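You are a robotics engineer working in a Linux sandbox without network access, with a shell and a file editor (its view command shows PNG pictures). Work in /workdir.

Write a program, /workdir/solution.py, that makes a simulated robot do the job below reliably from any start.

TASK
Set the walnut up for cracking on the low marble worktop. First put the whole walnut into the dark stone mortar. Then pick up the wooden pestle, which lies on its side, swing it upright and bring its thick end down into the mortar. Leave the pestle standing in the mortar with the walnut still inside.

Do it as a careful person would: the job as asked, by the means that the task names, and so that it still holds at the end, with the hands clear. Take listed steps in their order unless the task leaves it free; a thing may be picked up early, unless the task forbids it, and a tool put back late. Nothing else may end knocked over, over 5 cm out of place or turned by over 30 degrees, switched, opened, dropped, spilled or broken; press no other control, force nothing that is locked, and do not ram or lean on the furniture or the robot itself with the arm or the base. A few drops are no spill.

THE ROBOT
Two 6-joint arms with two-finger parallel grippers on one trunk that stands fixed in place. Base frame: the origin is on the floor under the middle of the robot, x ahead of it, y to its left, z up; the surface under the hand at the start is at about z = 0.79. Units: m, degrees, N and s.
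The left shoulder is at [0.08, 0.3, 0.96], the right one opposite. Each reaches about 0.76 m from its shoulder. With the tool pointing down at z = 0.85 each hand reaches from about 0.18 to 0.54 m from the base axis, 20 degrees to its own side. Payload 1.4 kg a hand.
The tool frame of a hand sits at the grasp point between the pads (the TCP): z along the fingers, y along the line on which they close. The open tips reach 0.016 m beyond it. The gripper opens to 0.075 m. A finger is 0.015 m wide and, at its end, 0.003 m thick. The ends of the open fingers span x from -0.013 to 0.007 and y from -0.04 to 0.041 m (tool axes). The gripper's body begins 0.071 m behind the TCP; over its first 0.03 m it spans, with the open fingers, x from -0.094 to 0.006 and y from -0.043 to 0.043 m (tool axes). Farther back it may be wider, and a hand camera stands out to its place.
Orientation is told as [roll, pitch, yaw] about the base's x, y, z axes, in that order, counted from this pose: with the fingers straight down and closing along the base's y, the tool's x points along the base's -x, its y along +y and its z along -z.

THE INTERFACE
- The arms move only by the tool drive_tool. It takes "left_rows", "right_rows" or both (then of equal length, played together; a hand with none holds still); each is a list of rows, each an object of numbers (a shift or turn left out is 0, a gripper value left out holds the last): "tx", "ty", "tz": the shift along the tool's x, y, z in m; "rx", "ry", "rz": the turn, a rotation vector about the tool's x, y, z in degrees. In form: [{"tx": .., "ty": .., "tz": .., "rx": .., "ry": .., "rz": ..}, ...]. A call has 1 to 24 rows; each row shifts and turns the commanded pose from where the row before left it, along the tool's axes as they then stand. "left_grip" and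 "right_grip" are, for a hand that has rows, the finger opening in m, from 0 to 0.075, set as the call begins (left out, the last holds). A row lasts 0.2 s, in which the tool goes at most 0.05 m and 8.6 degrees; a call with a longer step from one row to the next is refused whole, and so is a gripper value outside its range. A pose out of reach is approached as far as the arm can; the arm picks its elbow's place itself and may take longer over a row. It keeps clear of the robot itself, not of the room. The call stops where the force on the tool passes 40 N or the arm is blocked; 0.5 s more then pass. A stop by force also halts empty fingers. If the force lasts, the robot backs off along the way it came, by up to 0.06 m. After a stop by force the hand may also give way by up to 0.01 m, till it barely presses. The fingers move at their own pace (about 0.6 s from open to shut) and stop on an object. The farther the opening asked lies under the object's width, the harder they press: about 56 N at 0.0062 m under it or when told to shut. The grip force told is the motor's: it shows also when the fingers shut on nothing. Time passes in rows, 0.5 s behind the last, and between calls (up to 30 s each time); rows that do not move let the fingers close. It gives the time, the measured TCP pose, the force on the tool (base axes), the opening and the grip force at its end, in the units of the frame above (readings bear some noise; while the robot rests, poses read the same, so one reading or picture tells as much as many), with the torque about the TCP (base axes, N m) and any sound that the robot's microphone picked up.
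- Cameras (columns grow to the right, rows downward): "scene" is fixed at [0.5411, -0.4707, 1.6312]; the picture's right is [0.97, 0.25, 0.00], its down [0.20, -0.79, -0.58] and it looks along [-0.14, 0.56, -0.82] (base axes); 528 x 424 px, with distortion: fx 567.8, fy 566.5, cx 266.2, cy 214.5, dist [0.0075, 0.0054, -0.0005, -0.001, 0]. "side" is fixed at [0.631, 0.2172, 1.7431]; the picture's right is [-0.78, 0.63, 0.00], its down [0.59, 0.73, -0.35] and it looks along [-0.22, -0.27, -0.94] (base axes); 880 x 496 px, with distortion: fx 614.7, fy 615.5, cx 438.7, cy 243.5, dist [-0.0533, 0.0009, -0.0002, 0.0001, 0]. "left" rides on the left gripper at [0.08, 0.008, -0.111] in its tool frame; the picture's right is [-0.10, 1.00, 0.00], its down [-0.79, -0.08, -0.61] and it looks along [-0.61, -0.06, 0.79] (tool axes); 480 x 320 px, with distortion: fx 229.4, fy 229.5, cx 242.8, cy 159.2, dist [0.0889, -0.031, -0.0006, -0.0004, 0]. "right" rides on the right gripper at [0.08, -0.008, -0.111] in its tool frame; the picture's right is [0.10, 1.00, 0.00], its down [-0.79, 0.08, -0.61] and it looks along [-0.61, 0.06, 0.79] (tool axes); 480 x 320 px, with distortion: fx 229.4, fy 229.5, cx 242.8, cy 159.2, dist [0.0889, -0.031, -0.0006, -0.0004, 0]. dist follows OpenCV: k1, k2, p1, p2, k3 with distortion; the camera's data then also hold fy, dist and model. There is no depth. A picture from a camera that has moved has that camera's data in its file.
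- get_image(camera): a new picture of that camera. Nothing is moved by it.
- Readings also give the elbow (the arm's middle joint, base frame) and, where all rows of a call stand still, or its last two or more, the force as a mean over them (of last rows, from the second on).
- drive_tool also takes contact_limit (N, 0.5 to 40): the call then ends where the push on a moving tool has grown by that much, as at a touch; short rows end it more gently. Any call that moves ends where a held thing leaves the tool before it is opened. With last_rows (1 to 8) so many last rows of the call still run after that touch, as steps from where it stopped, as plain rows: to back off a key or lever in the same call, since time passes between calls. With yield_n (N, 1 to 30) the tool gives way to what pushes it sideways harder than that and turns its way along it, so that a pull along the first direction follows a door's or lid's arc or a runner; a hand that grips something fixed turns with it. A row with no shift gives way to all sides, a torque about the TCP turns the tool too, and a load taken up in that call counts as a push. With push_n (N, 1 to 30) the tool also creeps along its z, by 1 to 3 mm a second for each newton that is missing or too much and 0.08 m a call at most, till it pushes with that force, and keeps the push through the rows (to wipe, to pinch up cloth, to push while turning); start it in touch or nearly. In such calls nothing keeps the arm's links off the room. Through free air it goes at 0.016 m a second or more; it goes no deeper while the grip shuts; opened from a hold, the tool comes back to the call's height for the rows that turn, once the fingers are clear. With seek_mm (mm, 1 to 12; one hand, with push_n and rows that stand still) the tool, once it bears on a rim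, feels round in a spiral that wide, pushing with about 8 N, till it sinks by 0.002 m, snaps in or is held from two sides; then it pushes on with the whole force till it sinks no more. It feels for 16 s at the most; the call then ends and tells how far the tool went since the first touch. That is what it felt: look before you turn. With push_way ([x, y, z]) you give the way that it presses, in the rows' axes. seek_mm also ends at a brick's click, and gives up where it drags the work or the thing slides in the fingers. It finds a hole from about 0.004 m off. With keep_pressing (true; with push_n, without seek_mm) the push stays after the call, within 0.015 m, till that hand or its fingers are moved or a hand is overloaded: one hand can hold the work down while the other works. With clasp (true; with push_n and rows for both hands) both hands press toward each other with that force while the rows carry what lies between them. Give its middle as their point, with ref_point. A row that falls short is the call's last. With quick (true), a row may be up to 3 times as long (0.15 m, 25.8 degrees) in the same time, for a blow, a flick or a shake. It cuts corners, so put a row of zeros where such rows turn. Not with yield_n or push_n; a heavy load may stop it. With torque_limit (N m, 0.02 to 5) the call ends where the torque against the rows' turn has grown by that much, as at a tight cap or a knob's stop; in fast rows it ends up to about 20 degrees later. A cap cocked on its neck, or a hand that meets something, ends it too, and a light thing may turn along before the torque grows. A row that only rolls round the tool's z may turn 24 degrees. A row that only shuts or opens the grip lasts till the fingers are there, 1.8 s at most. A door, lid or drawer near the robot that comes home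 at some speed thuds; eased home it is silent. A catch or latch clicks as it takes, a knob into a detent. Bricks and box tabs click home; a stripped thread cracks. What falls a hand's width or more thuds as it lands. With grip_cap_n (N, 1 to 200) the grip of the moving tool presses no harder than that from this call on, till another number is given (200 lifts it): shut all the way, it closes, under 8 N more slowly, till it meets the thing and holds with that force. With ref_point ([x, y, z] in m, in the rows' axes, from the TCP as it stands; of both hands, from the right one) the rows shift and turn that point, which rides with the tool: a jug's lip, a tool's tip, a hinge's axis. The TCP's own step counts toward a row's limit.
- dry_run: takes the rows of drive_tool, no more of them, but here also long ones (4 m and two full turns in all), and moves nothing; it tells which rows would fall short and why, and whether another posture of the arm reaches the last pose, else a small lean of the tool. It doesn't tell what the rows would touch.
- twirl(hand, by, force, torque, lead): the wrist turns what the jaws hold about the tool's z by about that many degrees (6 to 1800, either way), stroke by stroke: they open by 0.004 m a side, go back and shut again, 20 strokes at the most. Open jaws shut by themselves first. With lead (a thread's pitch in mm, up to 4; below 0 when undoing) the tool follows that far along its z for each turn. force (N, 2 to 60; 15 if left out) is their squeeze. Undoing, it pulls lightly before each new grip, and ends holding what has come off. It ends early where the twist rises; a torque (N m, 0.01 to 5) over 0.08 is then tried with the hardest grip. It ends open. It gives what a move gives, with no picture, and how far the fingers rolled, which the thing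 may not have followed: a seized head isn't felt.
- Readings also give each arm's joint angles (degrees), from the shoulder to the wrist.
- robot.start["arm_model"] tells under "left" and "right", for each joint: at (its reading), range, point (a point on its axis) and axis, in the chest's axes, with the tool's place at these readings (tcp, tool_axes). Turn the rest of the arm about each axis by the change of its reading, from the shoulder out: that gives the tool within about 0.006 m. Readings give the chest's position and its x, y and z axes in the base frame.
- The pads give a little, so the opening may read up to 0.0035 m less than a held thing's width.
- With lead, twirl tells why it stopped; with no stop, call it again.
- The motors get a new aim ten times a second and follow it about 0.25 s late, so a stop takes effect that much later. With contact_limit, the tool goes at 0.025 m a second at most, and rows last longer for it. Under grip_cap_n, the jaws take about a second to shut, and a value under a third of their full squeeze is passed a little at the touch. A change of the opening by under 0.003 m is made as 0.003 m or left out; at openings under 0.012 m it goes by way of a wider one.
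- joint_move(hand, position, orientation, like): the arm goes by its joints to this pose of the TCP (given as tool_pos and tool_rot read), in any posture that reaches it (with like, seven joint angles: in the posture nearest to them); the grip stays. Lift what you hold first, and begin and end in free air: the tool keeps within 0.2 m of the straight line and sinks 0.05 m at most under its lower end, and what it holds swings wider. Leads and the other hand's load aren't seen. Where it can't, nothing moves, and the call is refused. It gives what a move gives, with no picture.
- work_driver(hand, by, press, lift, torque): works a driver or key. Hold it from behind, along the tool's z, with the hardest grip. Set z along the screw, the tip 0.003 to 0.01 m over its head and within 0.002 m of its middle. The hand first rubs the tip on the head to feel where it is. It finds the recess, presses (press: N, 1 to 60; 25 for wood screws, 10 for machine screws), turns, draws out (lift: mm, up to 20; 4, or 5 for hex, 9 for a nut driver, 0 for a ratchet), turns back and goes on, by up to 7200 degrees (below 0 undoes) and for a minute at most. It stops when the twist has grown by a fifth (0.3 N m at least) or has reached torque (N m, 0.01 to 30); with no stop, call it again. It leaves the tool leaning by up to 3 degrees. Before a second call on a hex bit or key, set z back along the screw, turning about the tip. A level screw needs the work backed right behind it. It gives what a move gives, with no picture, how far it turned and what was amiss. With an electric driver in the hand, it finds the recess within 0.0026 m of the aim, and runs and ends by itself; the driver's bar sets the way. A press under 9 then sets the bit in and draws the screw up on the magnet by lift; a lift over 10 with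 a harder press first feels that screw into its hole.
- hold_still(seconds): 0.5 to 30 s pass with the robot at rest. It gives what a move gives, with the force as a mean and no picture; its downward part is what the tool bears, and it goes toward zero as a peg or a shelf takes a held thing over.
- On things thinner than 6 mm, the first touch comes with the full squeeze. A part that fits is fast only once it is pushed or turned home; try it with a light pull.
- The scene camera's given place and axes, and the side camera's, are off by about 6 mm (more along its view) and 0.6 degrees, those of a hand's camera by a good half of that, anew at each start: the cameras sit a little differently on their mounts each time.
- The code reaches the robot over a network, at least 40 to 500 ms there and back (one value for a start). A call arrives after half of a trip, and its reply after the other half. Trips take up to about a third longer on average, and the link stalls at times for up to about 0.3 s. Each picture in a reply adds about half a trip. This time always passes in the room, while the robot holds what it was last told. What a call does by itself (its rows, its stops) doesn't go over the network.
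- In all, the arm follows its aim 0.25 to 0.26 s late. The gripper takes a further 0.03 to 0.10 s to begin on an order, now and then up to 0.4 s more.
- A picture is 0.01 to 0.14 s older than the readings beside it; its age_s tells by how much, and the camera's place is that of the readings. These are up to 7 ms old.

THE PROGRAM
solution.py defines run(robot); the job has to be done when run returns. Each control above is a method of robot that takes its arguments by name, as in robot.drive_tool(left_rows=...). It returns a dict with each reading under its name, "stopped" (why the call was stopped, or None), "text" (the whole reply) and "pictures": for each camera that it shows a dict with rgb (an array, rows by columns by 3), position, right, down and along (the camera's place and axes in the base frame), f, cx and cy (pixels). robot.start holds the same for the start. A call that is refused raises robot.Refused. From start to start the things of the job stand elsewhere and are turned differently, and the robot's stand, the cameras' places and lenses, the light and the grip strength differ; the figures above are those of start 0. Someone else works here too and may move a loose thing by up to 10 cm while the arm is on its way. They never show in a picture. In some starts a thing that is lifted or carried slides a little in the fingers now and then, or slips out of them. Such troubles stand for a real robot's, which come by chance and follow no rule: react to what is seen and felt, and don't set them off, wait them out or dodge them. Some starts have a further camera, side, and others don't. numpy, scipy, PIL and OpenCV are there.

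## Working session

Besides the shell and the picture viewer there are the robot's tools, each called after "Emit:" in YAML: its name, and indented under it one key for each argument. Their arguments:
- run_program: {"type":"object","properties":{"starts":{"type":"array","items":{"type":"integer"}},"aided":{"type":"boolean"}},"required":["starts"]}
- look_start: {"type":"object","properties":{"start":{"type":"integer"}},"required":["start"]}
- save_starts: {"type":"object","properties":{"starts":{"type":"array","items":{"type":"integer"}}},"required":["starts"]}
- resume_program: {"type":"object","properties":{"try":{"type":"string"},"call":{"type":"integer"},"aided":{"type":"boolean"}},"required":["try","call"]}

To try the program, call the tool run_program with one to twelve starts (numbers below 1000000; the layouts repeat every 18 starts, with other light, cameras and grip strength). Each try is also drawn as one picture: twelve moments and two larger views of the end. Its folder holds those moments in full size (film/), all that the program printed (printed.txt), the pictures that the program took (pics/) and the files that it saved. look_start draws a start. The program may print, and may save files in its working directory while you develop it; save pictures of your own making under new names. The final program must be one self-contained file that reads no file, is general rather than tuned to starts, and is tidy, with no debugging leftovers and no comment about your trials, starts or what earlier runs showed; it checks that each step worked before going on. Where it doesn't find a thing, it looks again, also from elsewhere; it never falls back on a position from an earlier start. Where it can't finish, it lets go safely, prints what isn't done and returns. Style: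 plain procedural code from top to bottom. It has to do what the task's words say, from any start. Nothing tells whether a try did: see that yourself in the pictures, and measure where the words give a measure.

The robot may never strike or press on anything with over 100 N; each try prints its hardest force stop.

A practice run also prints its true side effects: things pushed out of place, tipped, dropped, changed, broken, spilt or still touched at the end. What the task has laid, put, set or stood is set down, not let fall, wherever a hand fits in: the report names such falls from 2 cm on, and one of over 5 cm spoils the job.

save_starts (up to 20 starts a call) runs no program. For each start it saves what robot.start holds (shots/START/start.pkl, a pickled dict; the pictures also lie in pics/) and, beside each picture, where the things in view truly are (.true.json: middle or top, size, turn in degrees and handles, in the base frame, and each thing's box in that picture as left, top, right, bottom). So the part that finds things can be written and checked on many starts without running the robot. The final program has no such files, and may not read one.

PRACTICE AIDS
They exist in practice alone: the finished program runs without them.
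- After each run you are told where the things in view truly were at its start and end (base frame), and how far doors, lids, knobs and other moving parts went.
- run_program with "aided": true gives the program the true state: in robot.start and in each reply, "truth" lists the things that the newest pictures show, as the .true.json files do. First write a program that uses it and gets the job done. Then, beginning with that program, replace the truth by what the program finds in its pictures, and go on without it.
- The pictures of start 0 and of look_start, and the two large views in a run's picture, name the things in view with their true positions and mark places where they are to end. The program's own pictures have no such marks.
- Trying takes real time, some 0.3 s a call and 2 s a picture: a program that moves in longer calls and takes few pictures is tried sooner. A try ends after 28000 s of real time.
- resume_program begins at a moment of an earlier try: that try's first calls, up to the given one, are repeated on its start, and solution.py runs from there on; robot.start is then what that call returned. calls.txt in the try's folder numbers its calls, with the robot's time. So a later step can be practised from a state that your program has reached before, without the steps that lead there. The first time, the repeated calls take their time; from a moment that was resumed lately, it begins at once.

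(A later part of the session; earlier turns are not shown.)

Emit:
run_program:
  starts: [385452,131815,613316,585705,600646,715451,490218,920005,369188]

```text
start 385452: the program ran to its end; ended at 146 s after 87 calls; force stops 0; side effects: none; picture: runs/020_start385452/film.png
truly, at the start (base frame, m): walnut middle [0.633, -0.116, 0.806], turned 31.0 degrees; stone mortar middle [0.469, 0.004, 0.848], turned -8.0 degrees; pestle middle [0.55, 0.15, 0.807], turned 0.0 degrees; curtain ring middle [0.332, 0.318, 0.7], slid to 0.0 (shut 0.0, open 0.08); curtain ring middle [0.332, -0.252, 0.7], slid to 0.0 (shut 0.0, open 0.478); curtain ring middle [0.332, 0.176, 0.7], slid to 0.0 (shut 0.0, open 0.159); pecorino piece middle [0.62, -0.39, 0.825], turned -96.0 degrees; curtain ring middle [0.332, -0.14, 0.7], slid to 0.0 (shut 0.0, open 0.399); pecorino piece middle [0.62, -0.45, 0.825], turned -82.0 degrees; wooden board middle [0.65, -0.42, 0.8], turned -90.0 degrees; dry bread crust middle [0.675, -0.39, 0.825], turned -98.0 degrees; curtain ring middle [0.332, 0.055, 0.7], slid to 0.0 (shut 0.0, open 0.239); curtain ring middle [0.332, -0.051, 0.7], slid to 0.0 (shut 0.0, open 0.319); dry bread crust middle [0.675, -0.45, 0.825], turned -95.0 degrees
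truly, at the end (base frame, m): walnut middle [0.487, 0.008, 0.836], turned 64.0 degrees; stone mortar middle [0.47, 0.004, 0.848], turned -7.0 degrees; pestle middle [0.434, -0.018, 0.915], turned 96.0 degrees; curtain ring middle [0.332, 0.318, 0.7], slid to 0.0 (shut 0.0, open 0.08); pecorino piece middle [0.62, -0.39, 0.825], turned -96.0 degrees; curtain ring middle [0.332, 0.176, 0.7], slid to 0.0 (shut 0.0, open 0.159); pecorino piece middle [0.62, -0.45, 0.825], turned -82.0 degrees; wooden board middle [0.65, -0.42, 0.8], turned -90.0 degrees; dry bread crust middle [0.675, -0.39, 0.825], turned -98.0 degrees; dry bread crust middle [0.675, -0.45, 0.825], turned -95.0 degrees
truly, parts that move: curtain ring slides from 0 (shut) to 80 (open) mm: 0 at the start, 0 to 0 on the way, 0 at the end; curtain ring slides from 0 (shut) to 478 (open) mm: 0 at the start, 0 to 0 on the way, 0 at the end; curtain ring slides from 0 (shut) to 159 (open) mm: 0 at the start, 0 to 0 on the way, 0 at the end; curtain ring slides from 0 (shut) to 399 (open) mm: 0 at the start, 0 to 0 on the way, 0 at the end; curtain ring slides from 0 (shut) to 239 (open) mm: 0 at the start, 0 to 0 on the way, 0 at the end; curtain ring slides from 0 (shut) to 319 (open) mm: 0 at the start, 0 to 0 on the way, 0 at the end; curtain ring slides from 0 (shut) to 558 (open) mm: 0 at the start, 0 to 0 on the way, 0 at the end
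The walnut is in the mortar and the pestle stands in it.

start 131815: the program ran to its end; ended at 146 s after 90 calls; force stops 0; side effects: none; picture: runs/020_start131815/film.png
truly, at the start (base frame, m): walnut middle [0.649, -0.169, 0.806], turned 45.0 degrees; stone mortar middle [0.67, -0.04, 0.848], turned -70.0 degrees; pestle middle [0.6, 0.15, 0.807], turned 0.0 degrees; curtain ring middle [0.382, 0.318, 0.7], slid to 0.0 (shut 0.0, open 0.08); curtain ring middle [0.382, -0.252, 0.7], slid to 0.0 (shut 0.0, open 0.478); curtain ring middle [0.382, -0.366, 0.7], slid to 0.0 (shut 0.0, open 0.558); curtain ring middle [0.382, 0.176, 0.7], slid to 0.0 (shut 0.0, open 0.159); curtain ring middle [0.382, -0.455, 0.7], slid to 0.0 (shut 0.0, open 0.638); curtain ring middle [0.382, -0.14, 0.7], slid to 0.0 (shut 0.0, open 0.399); pecorino piece middle [0.67, -0.39, 0.825], turned -96.0 degrees; curtain ring middle [0.382, -0.544, 0.7], slid to 0.0 (shut 0.0, open 0.718); curtain ring middle [0.382, 0.055, 0.7], slid to 0.0 (shut 0.0, open 0.239); curtain ring middle [0.382, -0.051, 0.7], slid to 0.0 (shut 0.0, open 0.319); pecorino piece middle [0.67, -0.45, 0.825], turned -82.0 degrees; wooden board middle [0.7, -0.42, 0.8], turned -90.0 degrees; dry bread crust middle [0.725, -0.39, 0.825], turned -98.0 degrees
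truly, at the end (base frame, m): walnut middle [0.688, -0.033, 0.837], turned 0.0 degrees; stone mortar middle [0.67, -0.04, 0.848], turned -70.0 degrees; pestle middle [0.637, -0.068, 0.915], turned 131.0 degrees; curtain ring middle [0.382, -0.252, 0.7], slid to 0.0 (shut 0.0, open 0.478); curtain ring middle [0.382, -0.14, 0.7], slid to 0.0 (shut 0.0, open 0.399); pecorino piece middle [0.67, -0.39, 0.825], turned -96.0 degrees; pecorino piece middle [0.67, -0.45, 0.825], turned -82.0 degrees; curtain ring middle [0.382, -0.051, 0.7], slid to 0.0 (shut 0.0, open 0.319); wooden board middle [0.7, -0.42, 0.8], turned -90.0 degrees; dry bread crust middle [0.725, -0.39, 0.825], turned -98.0 degrees; dry bread crust middle [0.725, -0.45, 0.825], turned -95.0 degrees
truly, parts that move: curtain ring slides from 0 (shut) to 80 (open) mm: 0 at the start, 0 to 0 on the way, 0 at the end; curtain ring slides from 0 (shut) to 478 (open) mm: 0 at the start, 0 to 0 on the way, 0 at the end; curtain ring slides from 0 (shut) to 558 (open) mm: 0 at the start, 0 to 0 on the way, 0 at the end; curtain ring slides from 0 (shut) to 159 (open) mm: 0 at the start, 0 to 0 on the way, 0 at the end; curtain ring slides from 0 (shut) to 638 (open) mm: 0 at the start, 0 to 0 on the way, 0 at the end; curtain ring slides from 0 (shut) to 399 (open) mm: 0 at the start, 0 to 0 on the way, 0 at the end; curtain ring slides from 0 (shut) to 718 (open) mm: 0 at the start, 0 to 0 on the way, 0 at the end; curtain ring slides from 0 (shut) to 239 (open) mm: 0 at the start, 0 to 0 on the way, 0 at the end
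The walnut is in the mortar and the pestle stands in it.

start 613316: the program ran to its end; ended at 139 s after 86 calls; force stops 0; side effects: none; picture: runs/020_start613316/film.png
truly, at the start (base frame, m): walnut middle [0.612, -0.102, 0.806], turned 3.0 degrees; stone mortar middle [0.441, -0.042, 0.848], turned 165.0 degrees; pestle middle [0.55, 0.15, 0.807], turned 0.0 degrees; curtain ring middle [0.332, -0.252, 0.7], slid to 0.0 (shut 0.0, open 0.478); pecorino piece middle [0.62, -0.39, 0.825], turned -96.0 degrees; curtain ring middle [0.332, -0.14, 0.7], slid to 0.0 (shut 0.0, open 0.399); pecorino piece middle [0.62, -0.45, 0.825], turned -82.0 degrees; wooden board middle [0.65, -0.42, 0.8], turned -90.0 degrees; dry bread crust middle [0.675, -0.39, 0.825], turned -98.0 degrees; curtain ring middle [0.332, 0.055, 0.7], slid to 0.0 (shut 0.0, open 0.239); dry bread crust middle [0.675, -0.45, 0.825], turned -95.0 degrees; curtain ring middle [0.332, -0.051, 0.7], slid to 0.0 (shut 0.0, open 0.319)
truly, at the end (base frame, m): walnut middle [0.453, -0.027, 0.836], turned 15.0 degrees; stone mortar middle [0.442, -0.042, 0.848], turned 166.0 degrees; pestle middle [0.414, -0.073, 0.915], turned 105.0 degrees; pecorino piece middle [0.62, -0.39, 0.825], turned -96.0 degrees; pecorino piece middle [0.62, -0.45, 0.825], turned -82.0 degrees; wooden board middle [0.65, -0.42, 0.8], turned -90.0 degrees; dry bread crust middle [0.675, -0.39, 0.825], turned -98.0 degrees; dry bread crust middle [0.675, -0.45, 0.825], turned -95.0 degrees
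truly, parts that move: curtain ring slides from 0 (shut) to 478 (open) mm: 0 at the start, 0 to 0 on the way, 0 at the end; curtain ring slides from 0 (shut) to 399 (open) mm: 0 at the start, 0 to 0 on the way, 0 at the end; curtain ring slides from 0 (shut) to 239 (open) mm: 0 at the start, 0 to 0 on the way, 0 at the end; curtain ring slides from 0 (shut) to 319 (open) mm: 0 at the start, 0 to 0 on the way, 0 at the end; curtain ring slides from 0 (shut) to 159 (open) mm: 0 at the start, 0 to 0 on the way, 0 at the end; curtain ring slides from 0 (shut) to 80 (open) mm: 0 at the start, 0 to 0 on the way, 0 at the end
The walnut is in the mortar and the pestle stands in it.

start 585705: the program ran to its end; ended at 140 s after 88 calls; force stops 0; side effects: none; picture: runs/020_start585705/film.png
truly, at the start (base frame, m): walnut middle [0.405, -0.116, 0.806], turned 111.0 degrees; stone mortar middle [0.609, -0.066, 0.848], turned -49.0 degrees; pestle middle [0.55, 0.15, 0.807], turned 0.0 degrees; curtain ring middle [0.332, 0.318, 0.7], slid to 0.0 (shut 0.0, open 0.08); curtain ring middle [0.332, -0.252, 0.7], slid to 0.0 (shut 0.0, open 0.478); curtain ring middle [0.332, -0.366, 0.7], slid to 0.0 (shut 0.0, open 0.558); curtain ring middle [0.332, 0.176, 0.7], slid to 0.0 (shut 0.0, open 0.159); pecorino piece middle [0.62, -0.39, 0.825], turned -96.0 degrees; curtain ring middle [0.332, -0.455, 0.7], slid to 0.0 (shut 0.0, open 0.638); curtain ring middle [0.332, -0.14, 0.7], slid to 0.0 (shut 0.0, open 0.399); pecorino piece middle [0.62, -0.45, 0.825], turned -82.0 degrees; wooden board middle [0.65, -0.42, 0.8], turned -90.0 degrees; dry bread crust middle [0.675, -0.39, 0.825], turned -98.0 degrees; curtain ring middle [0.332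, 0.055, 0.7], slid to 0.0 (shut 0.0, open 0.239); curtain ring middle [0.332, -0.051, 0.7], slid to 0.0 (shut 0.0, open 0.319); dry bread crust middle [0.675, -0.45, 0.825], turned -95.0 degrees
truly, at the end (base frame, m): walnut middle [0.588, -0.07, 0.837], turned 80.0 degrees; stone mortar middle [0.609, -0.066, 0.848], turned -49.0 degrees; pestle middle [0.649, -0.057, 0.914], turned 154.0 degrees; curtain ring middle [0.332, -0.252, 0.7], slid to 0.0 (shut 0.0, open 0.478); pecorino piece middle [0.62, -0.39, 0.825], turned -96.0 degrees; curtain ring middle [0.332, 0.318, 0.7], slid to 0.0 (shut 0.0, open 0.08); curtain ring middle [0.332, -0.366, 0.7], slid to 0.0 (shut 0.0, open 0.558); pecorino piece middle [0.62, -0.45, 0.825], turned -82.0 degrees; curtain ring middle [0.332, -0.455, 0.7], slid to 0.0 (shut 0.0, open 0.638); dry bread crust middle [0.675, -0.39, 0.825], turned -98.0 degrees; wooden board middle [0.65, -0.42, 0.8], turned -90.0 degrees; dry bread crust middle [0.675, -0.45, 0.825], turned -95.0 degrees; curtain ring middle [0.332, -0.544, 0.7], slid to 0.0 (shut 0.0, open 0.718); curtain ring middle [0.332, 0.685, 0.87], slid to 0.0 (shut 0.0, open 0.08)
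truly, parts that move: curtain ring slides from 0 (shut) to 80 (open) mm: 0 at the start, 0 to 0 on the way, 0 at the end; curtain ring slides from 0 (shut) to 478 (open) mm: 0 at the start, 0 to 0 on the way, 0 at the end; curtain ring slides from 0 (shut) to 558 (open) mm: 0 at the start, 0 to 0 on the way, 0 at the end; curtain ring slides from 0 (shut) to 159 (open) mm: 0 at the start, 0 to 0 on the way, 0 at the end; curtain ring slides from 0 (shut) to 638 (open) mm: 0 at the start, 0 to 0 on the way, 0 at the end; curtain ring slides from 0 (shut) to 399 (open) mm: 0 at the start, 0 to 0 on the way, 0 at the end; curtain ring slides from 0 (shut) to 239 (open) mm: 0 at the start, 0 to 0 on the way, 0 at the end; curtain ring slides from 0 (shut) to 319 (open) mm: 0 at the start, 0 to 0 on the way, 0 at the end
The walnut is in the mortar and the pestle stands in it.

start 600646: the program ran to its end; ended at 161 s after 91 calls; force stops 0; side effects: none; picture: runs/020_start600646/film.png
truly, at the start (base frame, m): walnut middle [0.459, -0.133, 0.806], turned -49.0 degrees; stone mortar middle [0.755, 0.024, 0.848], turned -95.0 degrees; pestle middle [0.6, 0.2, 0.807], turned 0.0 degrees; curtain ring middle [0.382, -0.316, 0.7], slid to 0.0 (shut 0.0, open 0.558); curtain ring middle [0.382, 0.368, 0.7], slid to 0.0 (shut 0.0, open 0.08); curtain ring middle [0.382, 0.226, 0.7], slid to 0.0 (shut 0.0, open 0.159); curtain ring middle [0.382, -0.405, 0.7], slid to 0.0 (shut 0.0, open 0.638); curtain ring middle [0.382, -0.202, 0.7], slid to 0.0 (shut 0.0, open 0.478); curtain ring middle [0.382, -0.494, 0.7], slid to 0.0 (shut 0.0, open 0.718); curtain ring middle [0.382, 0.105, 0.7], slid to 0.0 (shut 0.0, open 0.239); pecorino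 piece middle [0.67, -0.34, 0.825], turned -96.0 degrees; curtain ring middle [0.382, -0.09, 0.7], slid to 0.0 (shut 0.0, open 0.399); pecorino piece middle [0.67, -0.4, 0.825], turned -82.0 degrees; wooden board middle [0.7, -0.37, 0.8], turned -90.0 degrees; dry bread crust middle [0.725, -0.34, 0.825], turned -98.0 degrees; dry bread crust middle [0.725, -0.4, 0.825], turned -95.0 degrees
truly, at the end (base frame, m): walnut middle [0.76, 0.042, 0.835], turned -4.0 degrees; stone mortar middle [0.755, 0.024, 0.848], turned -95.0 degrees; pestle middle [0.725, -0.006, 0.915], turned 166.0 degrees; curtain ring middle [0.382, -0.316, 0.7], slid to 0.0 (shut 0.0, open 0.558); curtain ring middle [0.382, -0.202, 0.7], slid to 0.0 (shut 0.0, open 0.478); pecorino piece middle [0.67, -0.34, 0.825], turned -96.0 degrees; pecorino piece middle [0.67, -0.4, 0.825], turned -82.0 degrees; curtain ring middle [0.382, -0.09, 0.7], slid to 0.0 (shut 0.0, open 0.399); wooden board middle [0.7, -0.37, 0.8], turned -90.0 degrees; dry bread crust middle [0.725, -0.34, 0.825], turned -98.0 degrees; dry bread crust middle [0.725, -0.4, 0.825], turned -95.0 degrees; curtain ring middle [0.382, -0.001, 0.7], slid to 0.0 (shut 0.0, open 0.319)
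truly, parts that move: curtain ring slides from 0 (shut) to 558 (open) mm: 0 at the start, 0 to 0 on the way, 0 at the end; curtain ring slides from 0 (shut) to 80 (open) mm: 0 at the start, 0 to 0 on the way, 0 at the end; curtain ring slides from 0 (shut) to 159 (open) mm: 0 at the start, 0 to 0 on the way, 0 at the end; curtain ring slides from 0 (shut) to 638 (open) mm: 0 at the start, 0 to 0 on the way, 0 at the end; curtain ring slides from 0 (shut) to 478 (open) mm: 0 at the start, 0 to 0 on the way, 0 at the end; curtain ring slides from 0 (shut) to 718 (open) mm: 0 at the start, 0 to 0 on the way, 0 at the end; curtain ring slides from 0 (shut) to 239 (open) mm: 0 at the start, 0 to 0 on the way, 0 at the end; curtain ring slides from 0 (shut) to 399 (open) mm: 0 at the start, 0 to 0 on the way, 0 at the end
The walnut is in the mortar and the pestle stands in it.

start 715451: the program ran to its end; ended at 130 s after 85 calls; force stops 0; side effects: none; picture: runs/020_start715451/film.png
truly, at the start (base frame, m): walnut middle [0.408, -0.176, 0.806], turned 10.0 degrees; stone mortar middle [0.616, -0.031, 0.848], turned -144.0 degrees; pestle middle [0.5, 0.1, 0.807], turned 0.0 degrees; pecorino piece middle [0.57, -0.44, 0.825], turned -96.0 degrees; pecorino piece middle [0.57, -0.5, 0.825], turned -82.0 degrees; dry bread crust middle [0.625, -0.44, 0.825], turned -98.0 degrees; wooden board middle [0.6, -0.47, 0.8], turned -90.0 degrees; dry bread crust middle [0.625, -0.5, 0.825], turned -95.0 degrees; curtain ring middle [0.282, 0.635, 0.87], slid to 0.0 (shut 0.0, open 0.08)
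truly, at the end (base frame, m): walnut middle [0.606, -0.047, 0.835], turned 150.0 degrees; stone mortar middle [0.616, -0.031, 0.848], turned -144.0 degrees; pestle middle [0.641, 0.002, 0.915], turned 136.0 degrees; pecorino piece middle [0.57, -0.44, 0.825], turned -96.0 degrees; dry bread crust middle [0.625, -0.44, 0.825], turned -98.0 degrees; pecorino piece middle [0.57, -0.5, 0.825], turned -82.0 degrees; wooden board middle [0.6, -0.47, 0.8], turned -90.0 degrees; dry bread crust middle [0.625, -0.5, 0.825], turned -95.0 degrees; curtain ring middle [0.282, 0.635, 0.87], slid to 0.0 (shut 0.0, open 0.08)
truly, parts that move: curtain ring slides from 0 (shut) to 80 (open) mm: 0 at the start, 0 to 0 on the way, 0 at the end; oven door turns from 0 (shut) to 88 (open) degrees: -0 at the start, -0 to -0 on the way, -0 at the end
The walnut is in the mortar and the pestle stands in it.

start 490218: the program ran to its end; ended at 151 s after 88 calls; force stops 0; side effects: none; picture: runs/020_start490218/film.png
truly, at the start (base frame, m): walnut middle [0.602, -0.191, 0.806], turned 150.0 degrees; stone mortar middle [0.645, 0.003, 0.848], turned 144.0 degrees; pestle middle [0.55, 0.2, 0.807], turned 0.0 degrees; curtain ring middle [0.332, -0.316, 0.7], slid to 0.0 (shut 0.0, open 0.558); curtain ring middle [0.332, 0.368, 0.7], slid to 0.0 (shut 0.0, open 0.08); curtain ring middle [0.332, 0.226, 0.7], slid to 0.0 (shut 0.0, open 0.159); curtain ring middle [0.332, -0.202, 0.7], slid to 0.0 (shut 0.0, open 0.478); pecorino piece middle [0.62, -0.34, 0.825], turned -96.0 degrees; pecorino piece middle [0.62, -0.4, 0.825], turned -82.0 degrees; wooden board middle [0.65, -0.37, 0.8], turned -90.0 degrees; curtain ring middle [0.332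, 0.105, 0.7], slid to 0.0 (shut 0.0, open 0.239); curtain ring middle [0.332, -0.09, 0.7], slid to 0.0 (shut 0.0, open 0.399); dry bread crust middle [0.675, -0.34, 0.825], turned -98.0 degrees; dry bread crust middle [0.675, -0.4, 0.825], turned -95.0 degrees; bowl middle [0.665, -0.65, 0.821], turned 103.0 degrees
truly, at the end (base frame, m): walnut middle [0.639, -0.015, 0.835], turned 48.0 degrees; stone mortar middle [0.645, 0.003, 0.848], turned 144.0 degrees; pestle middle [0.669, 0.036, 0.916], turned 159.0 degrees; pecorino piece middle [0.62, -0.34, 0.825], turned -96.0 degrees; curtain ring middle [0.332, -0.316, 0.7], slid to 0.0 (shut 0.0, open 0.558); pecorino piece middle [0.62, -0.4, 0.825], turned -82.0 degrees; curtain ring middle [0.332, -0.202, 0.7], slid to 0.0 (shut 0.0, open 0.478); curtain ring middle [0.332, 0.368, 0.7], slid to 0.0 (shut 0.0, open 0.08); curtain ring middle [0.332, 0.226, 0.7], slid to 0.0 (shut 0.0, open 0.159); wooden board middle [0.65, -0.37, 0.8], turned -90.0 degrees; dry bread crust middle [0.675, -0.34, 0.825], turned -98.0 degrees; dry bread crust middle [0.675, -0.4, 0.825], turned -95.0 degrees; curtain ring middle [0.332, 0.105, 0.7], slid to 0.0 (shut 0.0, open 0.239)
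truly, parts that move: curtain ring slides from 0 (shut) to 558 (open) mm: 0 at the start, 0 to 0 on the way, 0 at the end; curtain ring slides from 0 (shut) to 80 (open) mm: 0 at the start, 0 to 0 on the way, 0 at the end; curtain ring slides from 0 (shut) to 159 (open) mm: 0 at the start, 0 to 0 on the way, 0 at the end; curtain ring slides from 0 (shut) to 478 (open) mm: 0 at the start, 0 to 0 on the way, 0 at the end; curtain ring slides from 0 (shut) to 239 (open) mm: 0 at the start, 0 to 0 on the way, 0 at the end; curtain ring slides from 0 (shut) to 399 (open) mm: 0 at the start, 0 to 0 on the way, 0 at the end; drum grater drum turns from 0 (shut) to 360 (open) degrees: 0 at the start, 0 to 0 on the way, 0 at the end; oven door turns from 0 (shut) to 88 (open) degrees: -0 at the start, -0 to -0 on the way, -0 at the end
The walnut is in the mortar and the pestle stands in it.

start 920005: the program ran to its end; ended at 149 s after 88 calls; force stops 0; side effects: none; picture: runs/020_start920005/film.png
truly, at the start (base frame, m): walnut middle [0.47, -0.072, 0.806], turned 14.0 degrees; stone mortar middle [0.655, -0.034, 0.848], turned -162.0 degrees; pestle middle [0.6, 0.15, 0.807], turned 0.0 degrees; curtain ring middle [0.382, 0.318, 0.7], slid to 0.0 (shut 0.0, open 0.08); curtain ring middle [0.382, -0.252, 0.7], slid to 0.0 (shut 0.0, open 0.478); curtain ring middle [0.382, -0.366, 0.7], slid to 0.0 (shut 0.0, open 0.558); curtain ring middle [0.382, 0.176, 0.7], slid to 0.0 (shut 0.0, open 0.159); curtain ring middle [0.382, -0.455, 0.7], slid to 0.0 (shut 0.0, open 0.638); curtain ring middle [0.382, -0.14, 0.7], slid to 0.0 (shut 0.0, open 0.399); pecorino piece middle [0.67, -0.39, 0.825], turned -96.0 degrees; curtain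 ring middle [0.382, -0.544, 0.7], slid to 0.0 (shut 0.0, open 0.718); curtain ring middle [0.382, -0.051, 0.7], slid to 0.0 (shut 0.0, open 0.319); curtain ring middle [0.382, 0.055, 0.7], slid to 0.0 (shut 0.0, open 0.239); pecorino piece middle [0.67, -0.45, 0.825], turned -82.0 degrees; wooden board middle [0.7, -0.42, 0.8], turned -90.0 degrees; dry bread crust middle [0.725, -0.39, 0.825], turned -98.0 degrees
truly, at the end (base frame, m): walnut middle [0.637, -0.039, 0.834], turned -67.0 degrees; stone mortar middle [0.655, -0.034, 0.848], turned -162.0 degrees; pestle middle [0.696, -0.021, 0.914], turned 156.0 degrees; curtain ring middle [0.382, -0.252, 0.7], slid to 0.0 (shut 0.0, open 0.478); curtain ring middle [0.382, -0.366, 0.7], slid to 0.0 (shut 0.0, open 0.558); curtain ring middle [0.382, 0.318, 0.7], slid to 0.0 (shut 0.0, open 0.08); curtain ring middle [0.382, -0.14, 0.7], slid to 0.0 (shut 0.0, open 0.399); pecorino piece middle [0.67, -0.39, 0.825], turned -96.0 degrees; pecorino piece middle [0.67, -0.45, 0.825], turned -82.0 degrees; curtain ring middle [0.382, -0.051, 0.7], slid to 0.0 (shut 0.0, open 0.319); wooden board middle [0.7, -0.42, 0.8], turned -90.0 degrees; dry bread crust middle [0.725, -0.39, 0.825], turned -98.0 degrees; dry bread crust middle [0.725, -0.45, 0.825], turned -95.0 degrees; curtain ring middle [0.382, 0.685, 0.87], slid to 0.0 (shut 0.0, open 0.08)
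truly, parts that move: curtain ring slides from 0 (shut) to 80 (open) mm: 0 at the start, 0 to 0 on the way, 0 at the end; curtain ring slides from 0 (shut) to 478 (open) mm: 0 at the start, 0 to 0 on the way, 0 at the end; curtain ring slides from 0 (shut) to 558 (open) mm: 0 at the start, 0 to 0 on the way, 0 at the end; curtain ring slides from 0 (shut) to 159 (open) mm: 0 at the start, 0 to 0 on the way, 0 at the end; curtain ring slides from 0 (shut) to 638 (open) mm: 0 at the start, 0 to 0 on the way, 0 at the end; curtain ring slides from 0 (shut) to 399 (open) mm: 0 at the start, 0 to 0 on the way, 0 at the end; curtain ring slides from 0 (shut) to 718 (open) mm: 0 at the start, 0 to 0 on the way, 0 at the end; curtain ring slides from 0 (shut) to 319 (open) mm: 0 at the start, 0 to 0 on the way, 0 at the end
The walnut is in the mortar and the pestle stands in it.

start 369188: the program ran to its end; ended at 168 s after 90 calls; force stops 0; side effects: none; picture: runs/020_start369188/film.png
truly, at the start (base frame, m): walnut middle [0.443, -0.266, 0.806], turned -55.0 degrees; stone mortar middle [0.472, -0.039, 0.848], turned 103.0 degrees; pestle middle [0.55, 0.1, 0.807], turned 0.0 degrees; curtain ring middle [0.332, -0.302, 0.7], slid to 0.0 (shut 0.0, open 0.478); curtain ring middle [0.332, 0.268, 0.7], slid to 0.0 (shut 0.0, open 0.08); curtain ring middle [0.332, -0.19, 0.7], slid to 0.0 (shut 0.0, open 0.399); curtain ring middle [0.332, -0.416, 0.7], slid to 0.0 (shut 0.0, open 0.558); curtain ring middle [0.332, 0.126, 0.7], slid to 0.0 (shut 0.0, open 0.159); pecorino piece middle [0.62, -0.44, 0.825], turned -96.0 degrees; curtain ring middle [0.332, -0.101, 0.7], slid to 0.0 (shut 0.0, open 0.319); curtain ring middle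 [0.332, -0.505, 0.7], slid to 0.0 (shut 0.0, open 0.638); pecorino piece middle [0.62, -0.5, 0.825], turned -82.0 degrees; wooden board middle [0.65, -0.47, 0.8], turned -90.0 degrees; dry bread crust middle [0.675, -0.44, 0.825], turned -98.0 degrees; dry bread crust middle [0.675, -0.5, 0.825], turned -95.0 degrees
truly, at the end (base frame, m): walnut middle [0.455, -0.045, 0.837], turned -39.0 degrees; stone mortar middle [0.472, -0.039, 0.848], turned 102.0 degrees; pestle middle [0.513, -0.034, 0.915], turned 112.0 degrees; curtain ring middle [0.332, -0.302, 0.7], slid to 0.0 (shut 0.0, open 0.478); curtain ring middle [0.332, 0.268, 0.7], slid to 0.0 (shut 0.0, open 0.08); curtain ring middle [0.332, -0.19, 0.7], slid to 0.0 (shut 0.0, open 0.399); curtain ring middle [0.332, -0.416, 0.7], slid to 0.0 (shut 0.0, open 0.558); pecorino piece middle [0.62, -0.44, 0.825], turned -96.0 degrees; pecorino piece middle [0.62, -0.5, 0.825], turned -82.0 degrees; dry bread crust middle [0.675, -0.44, 0.825], turned -98.0 degrees; wooden board middle [0.65, -0.47, 0.8], turned -90.0 degrees; dry bread crust middle [0.675, -0.5, 0.825], turned -95.0 degrees
truly, parts that move: curtain ring slides from 0 (shut) to 478 (open) mm: 0 at the start, 0 to 0 on the way, 0 at the end; curtain ring slides from 0 (shut) to 80 (open) mm: 0 at the start, 0 to 0 on the way, 0 at the end; curtain ring slides from 0 (shut) to 399 (open) mm: 0 at the start, 0 to 0 on the way, 0 at the end; curtain ring slides from 0 (shut) to 558 (open) mm: 0 at the start, 0 to 0 on the way, 0 at the end; curtain ring slides from 0 (shut) to 159 (open) mm: 0 at the start, 0 to 0 on the way, 0 at the end; curtain ring slides from 0 (shut) to 319 (open) mm: 0 at the start, 0 to 0 on the way, 0 at the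 end; curtain ring slides from 0 (shut) to 638 (open) mm: 0 at the start, 0 to 0 on the way, 0 at the end; curtain ring slides from 0 (shut) to 239 (open) mm: 0 at the start, 0 to 0 on the way, 0 at the end
The walnut is in the mortar and the pestle stands in it.
```

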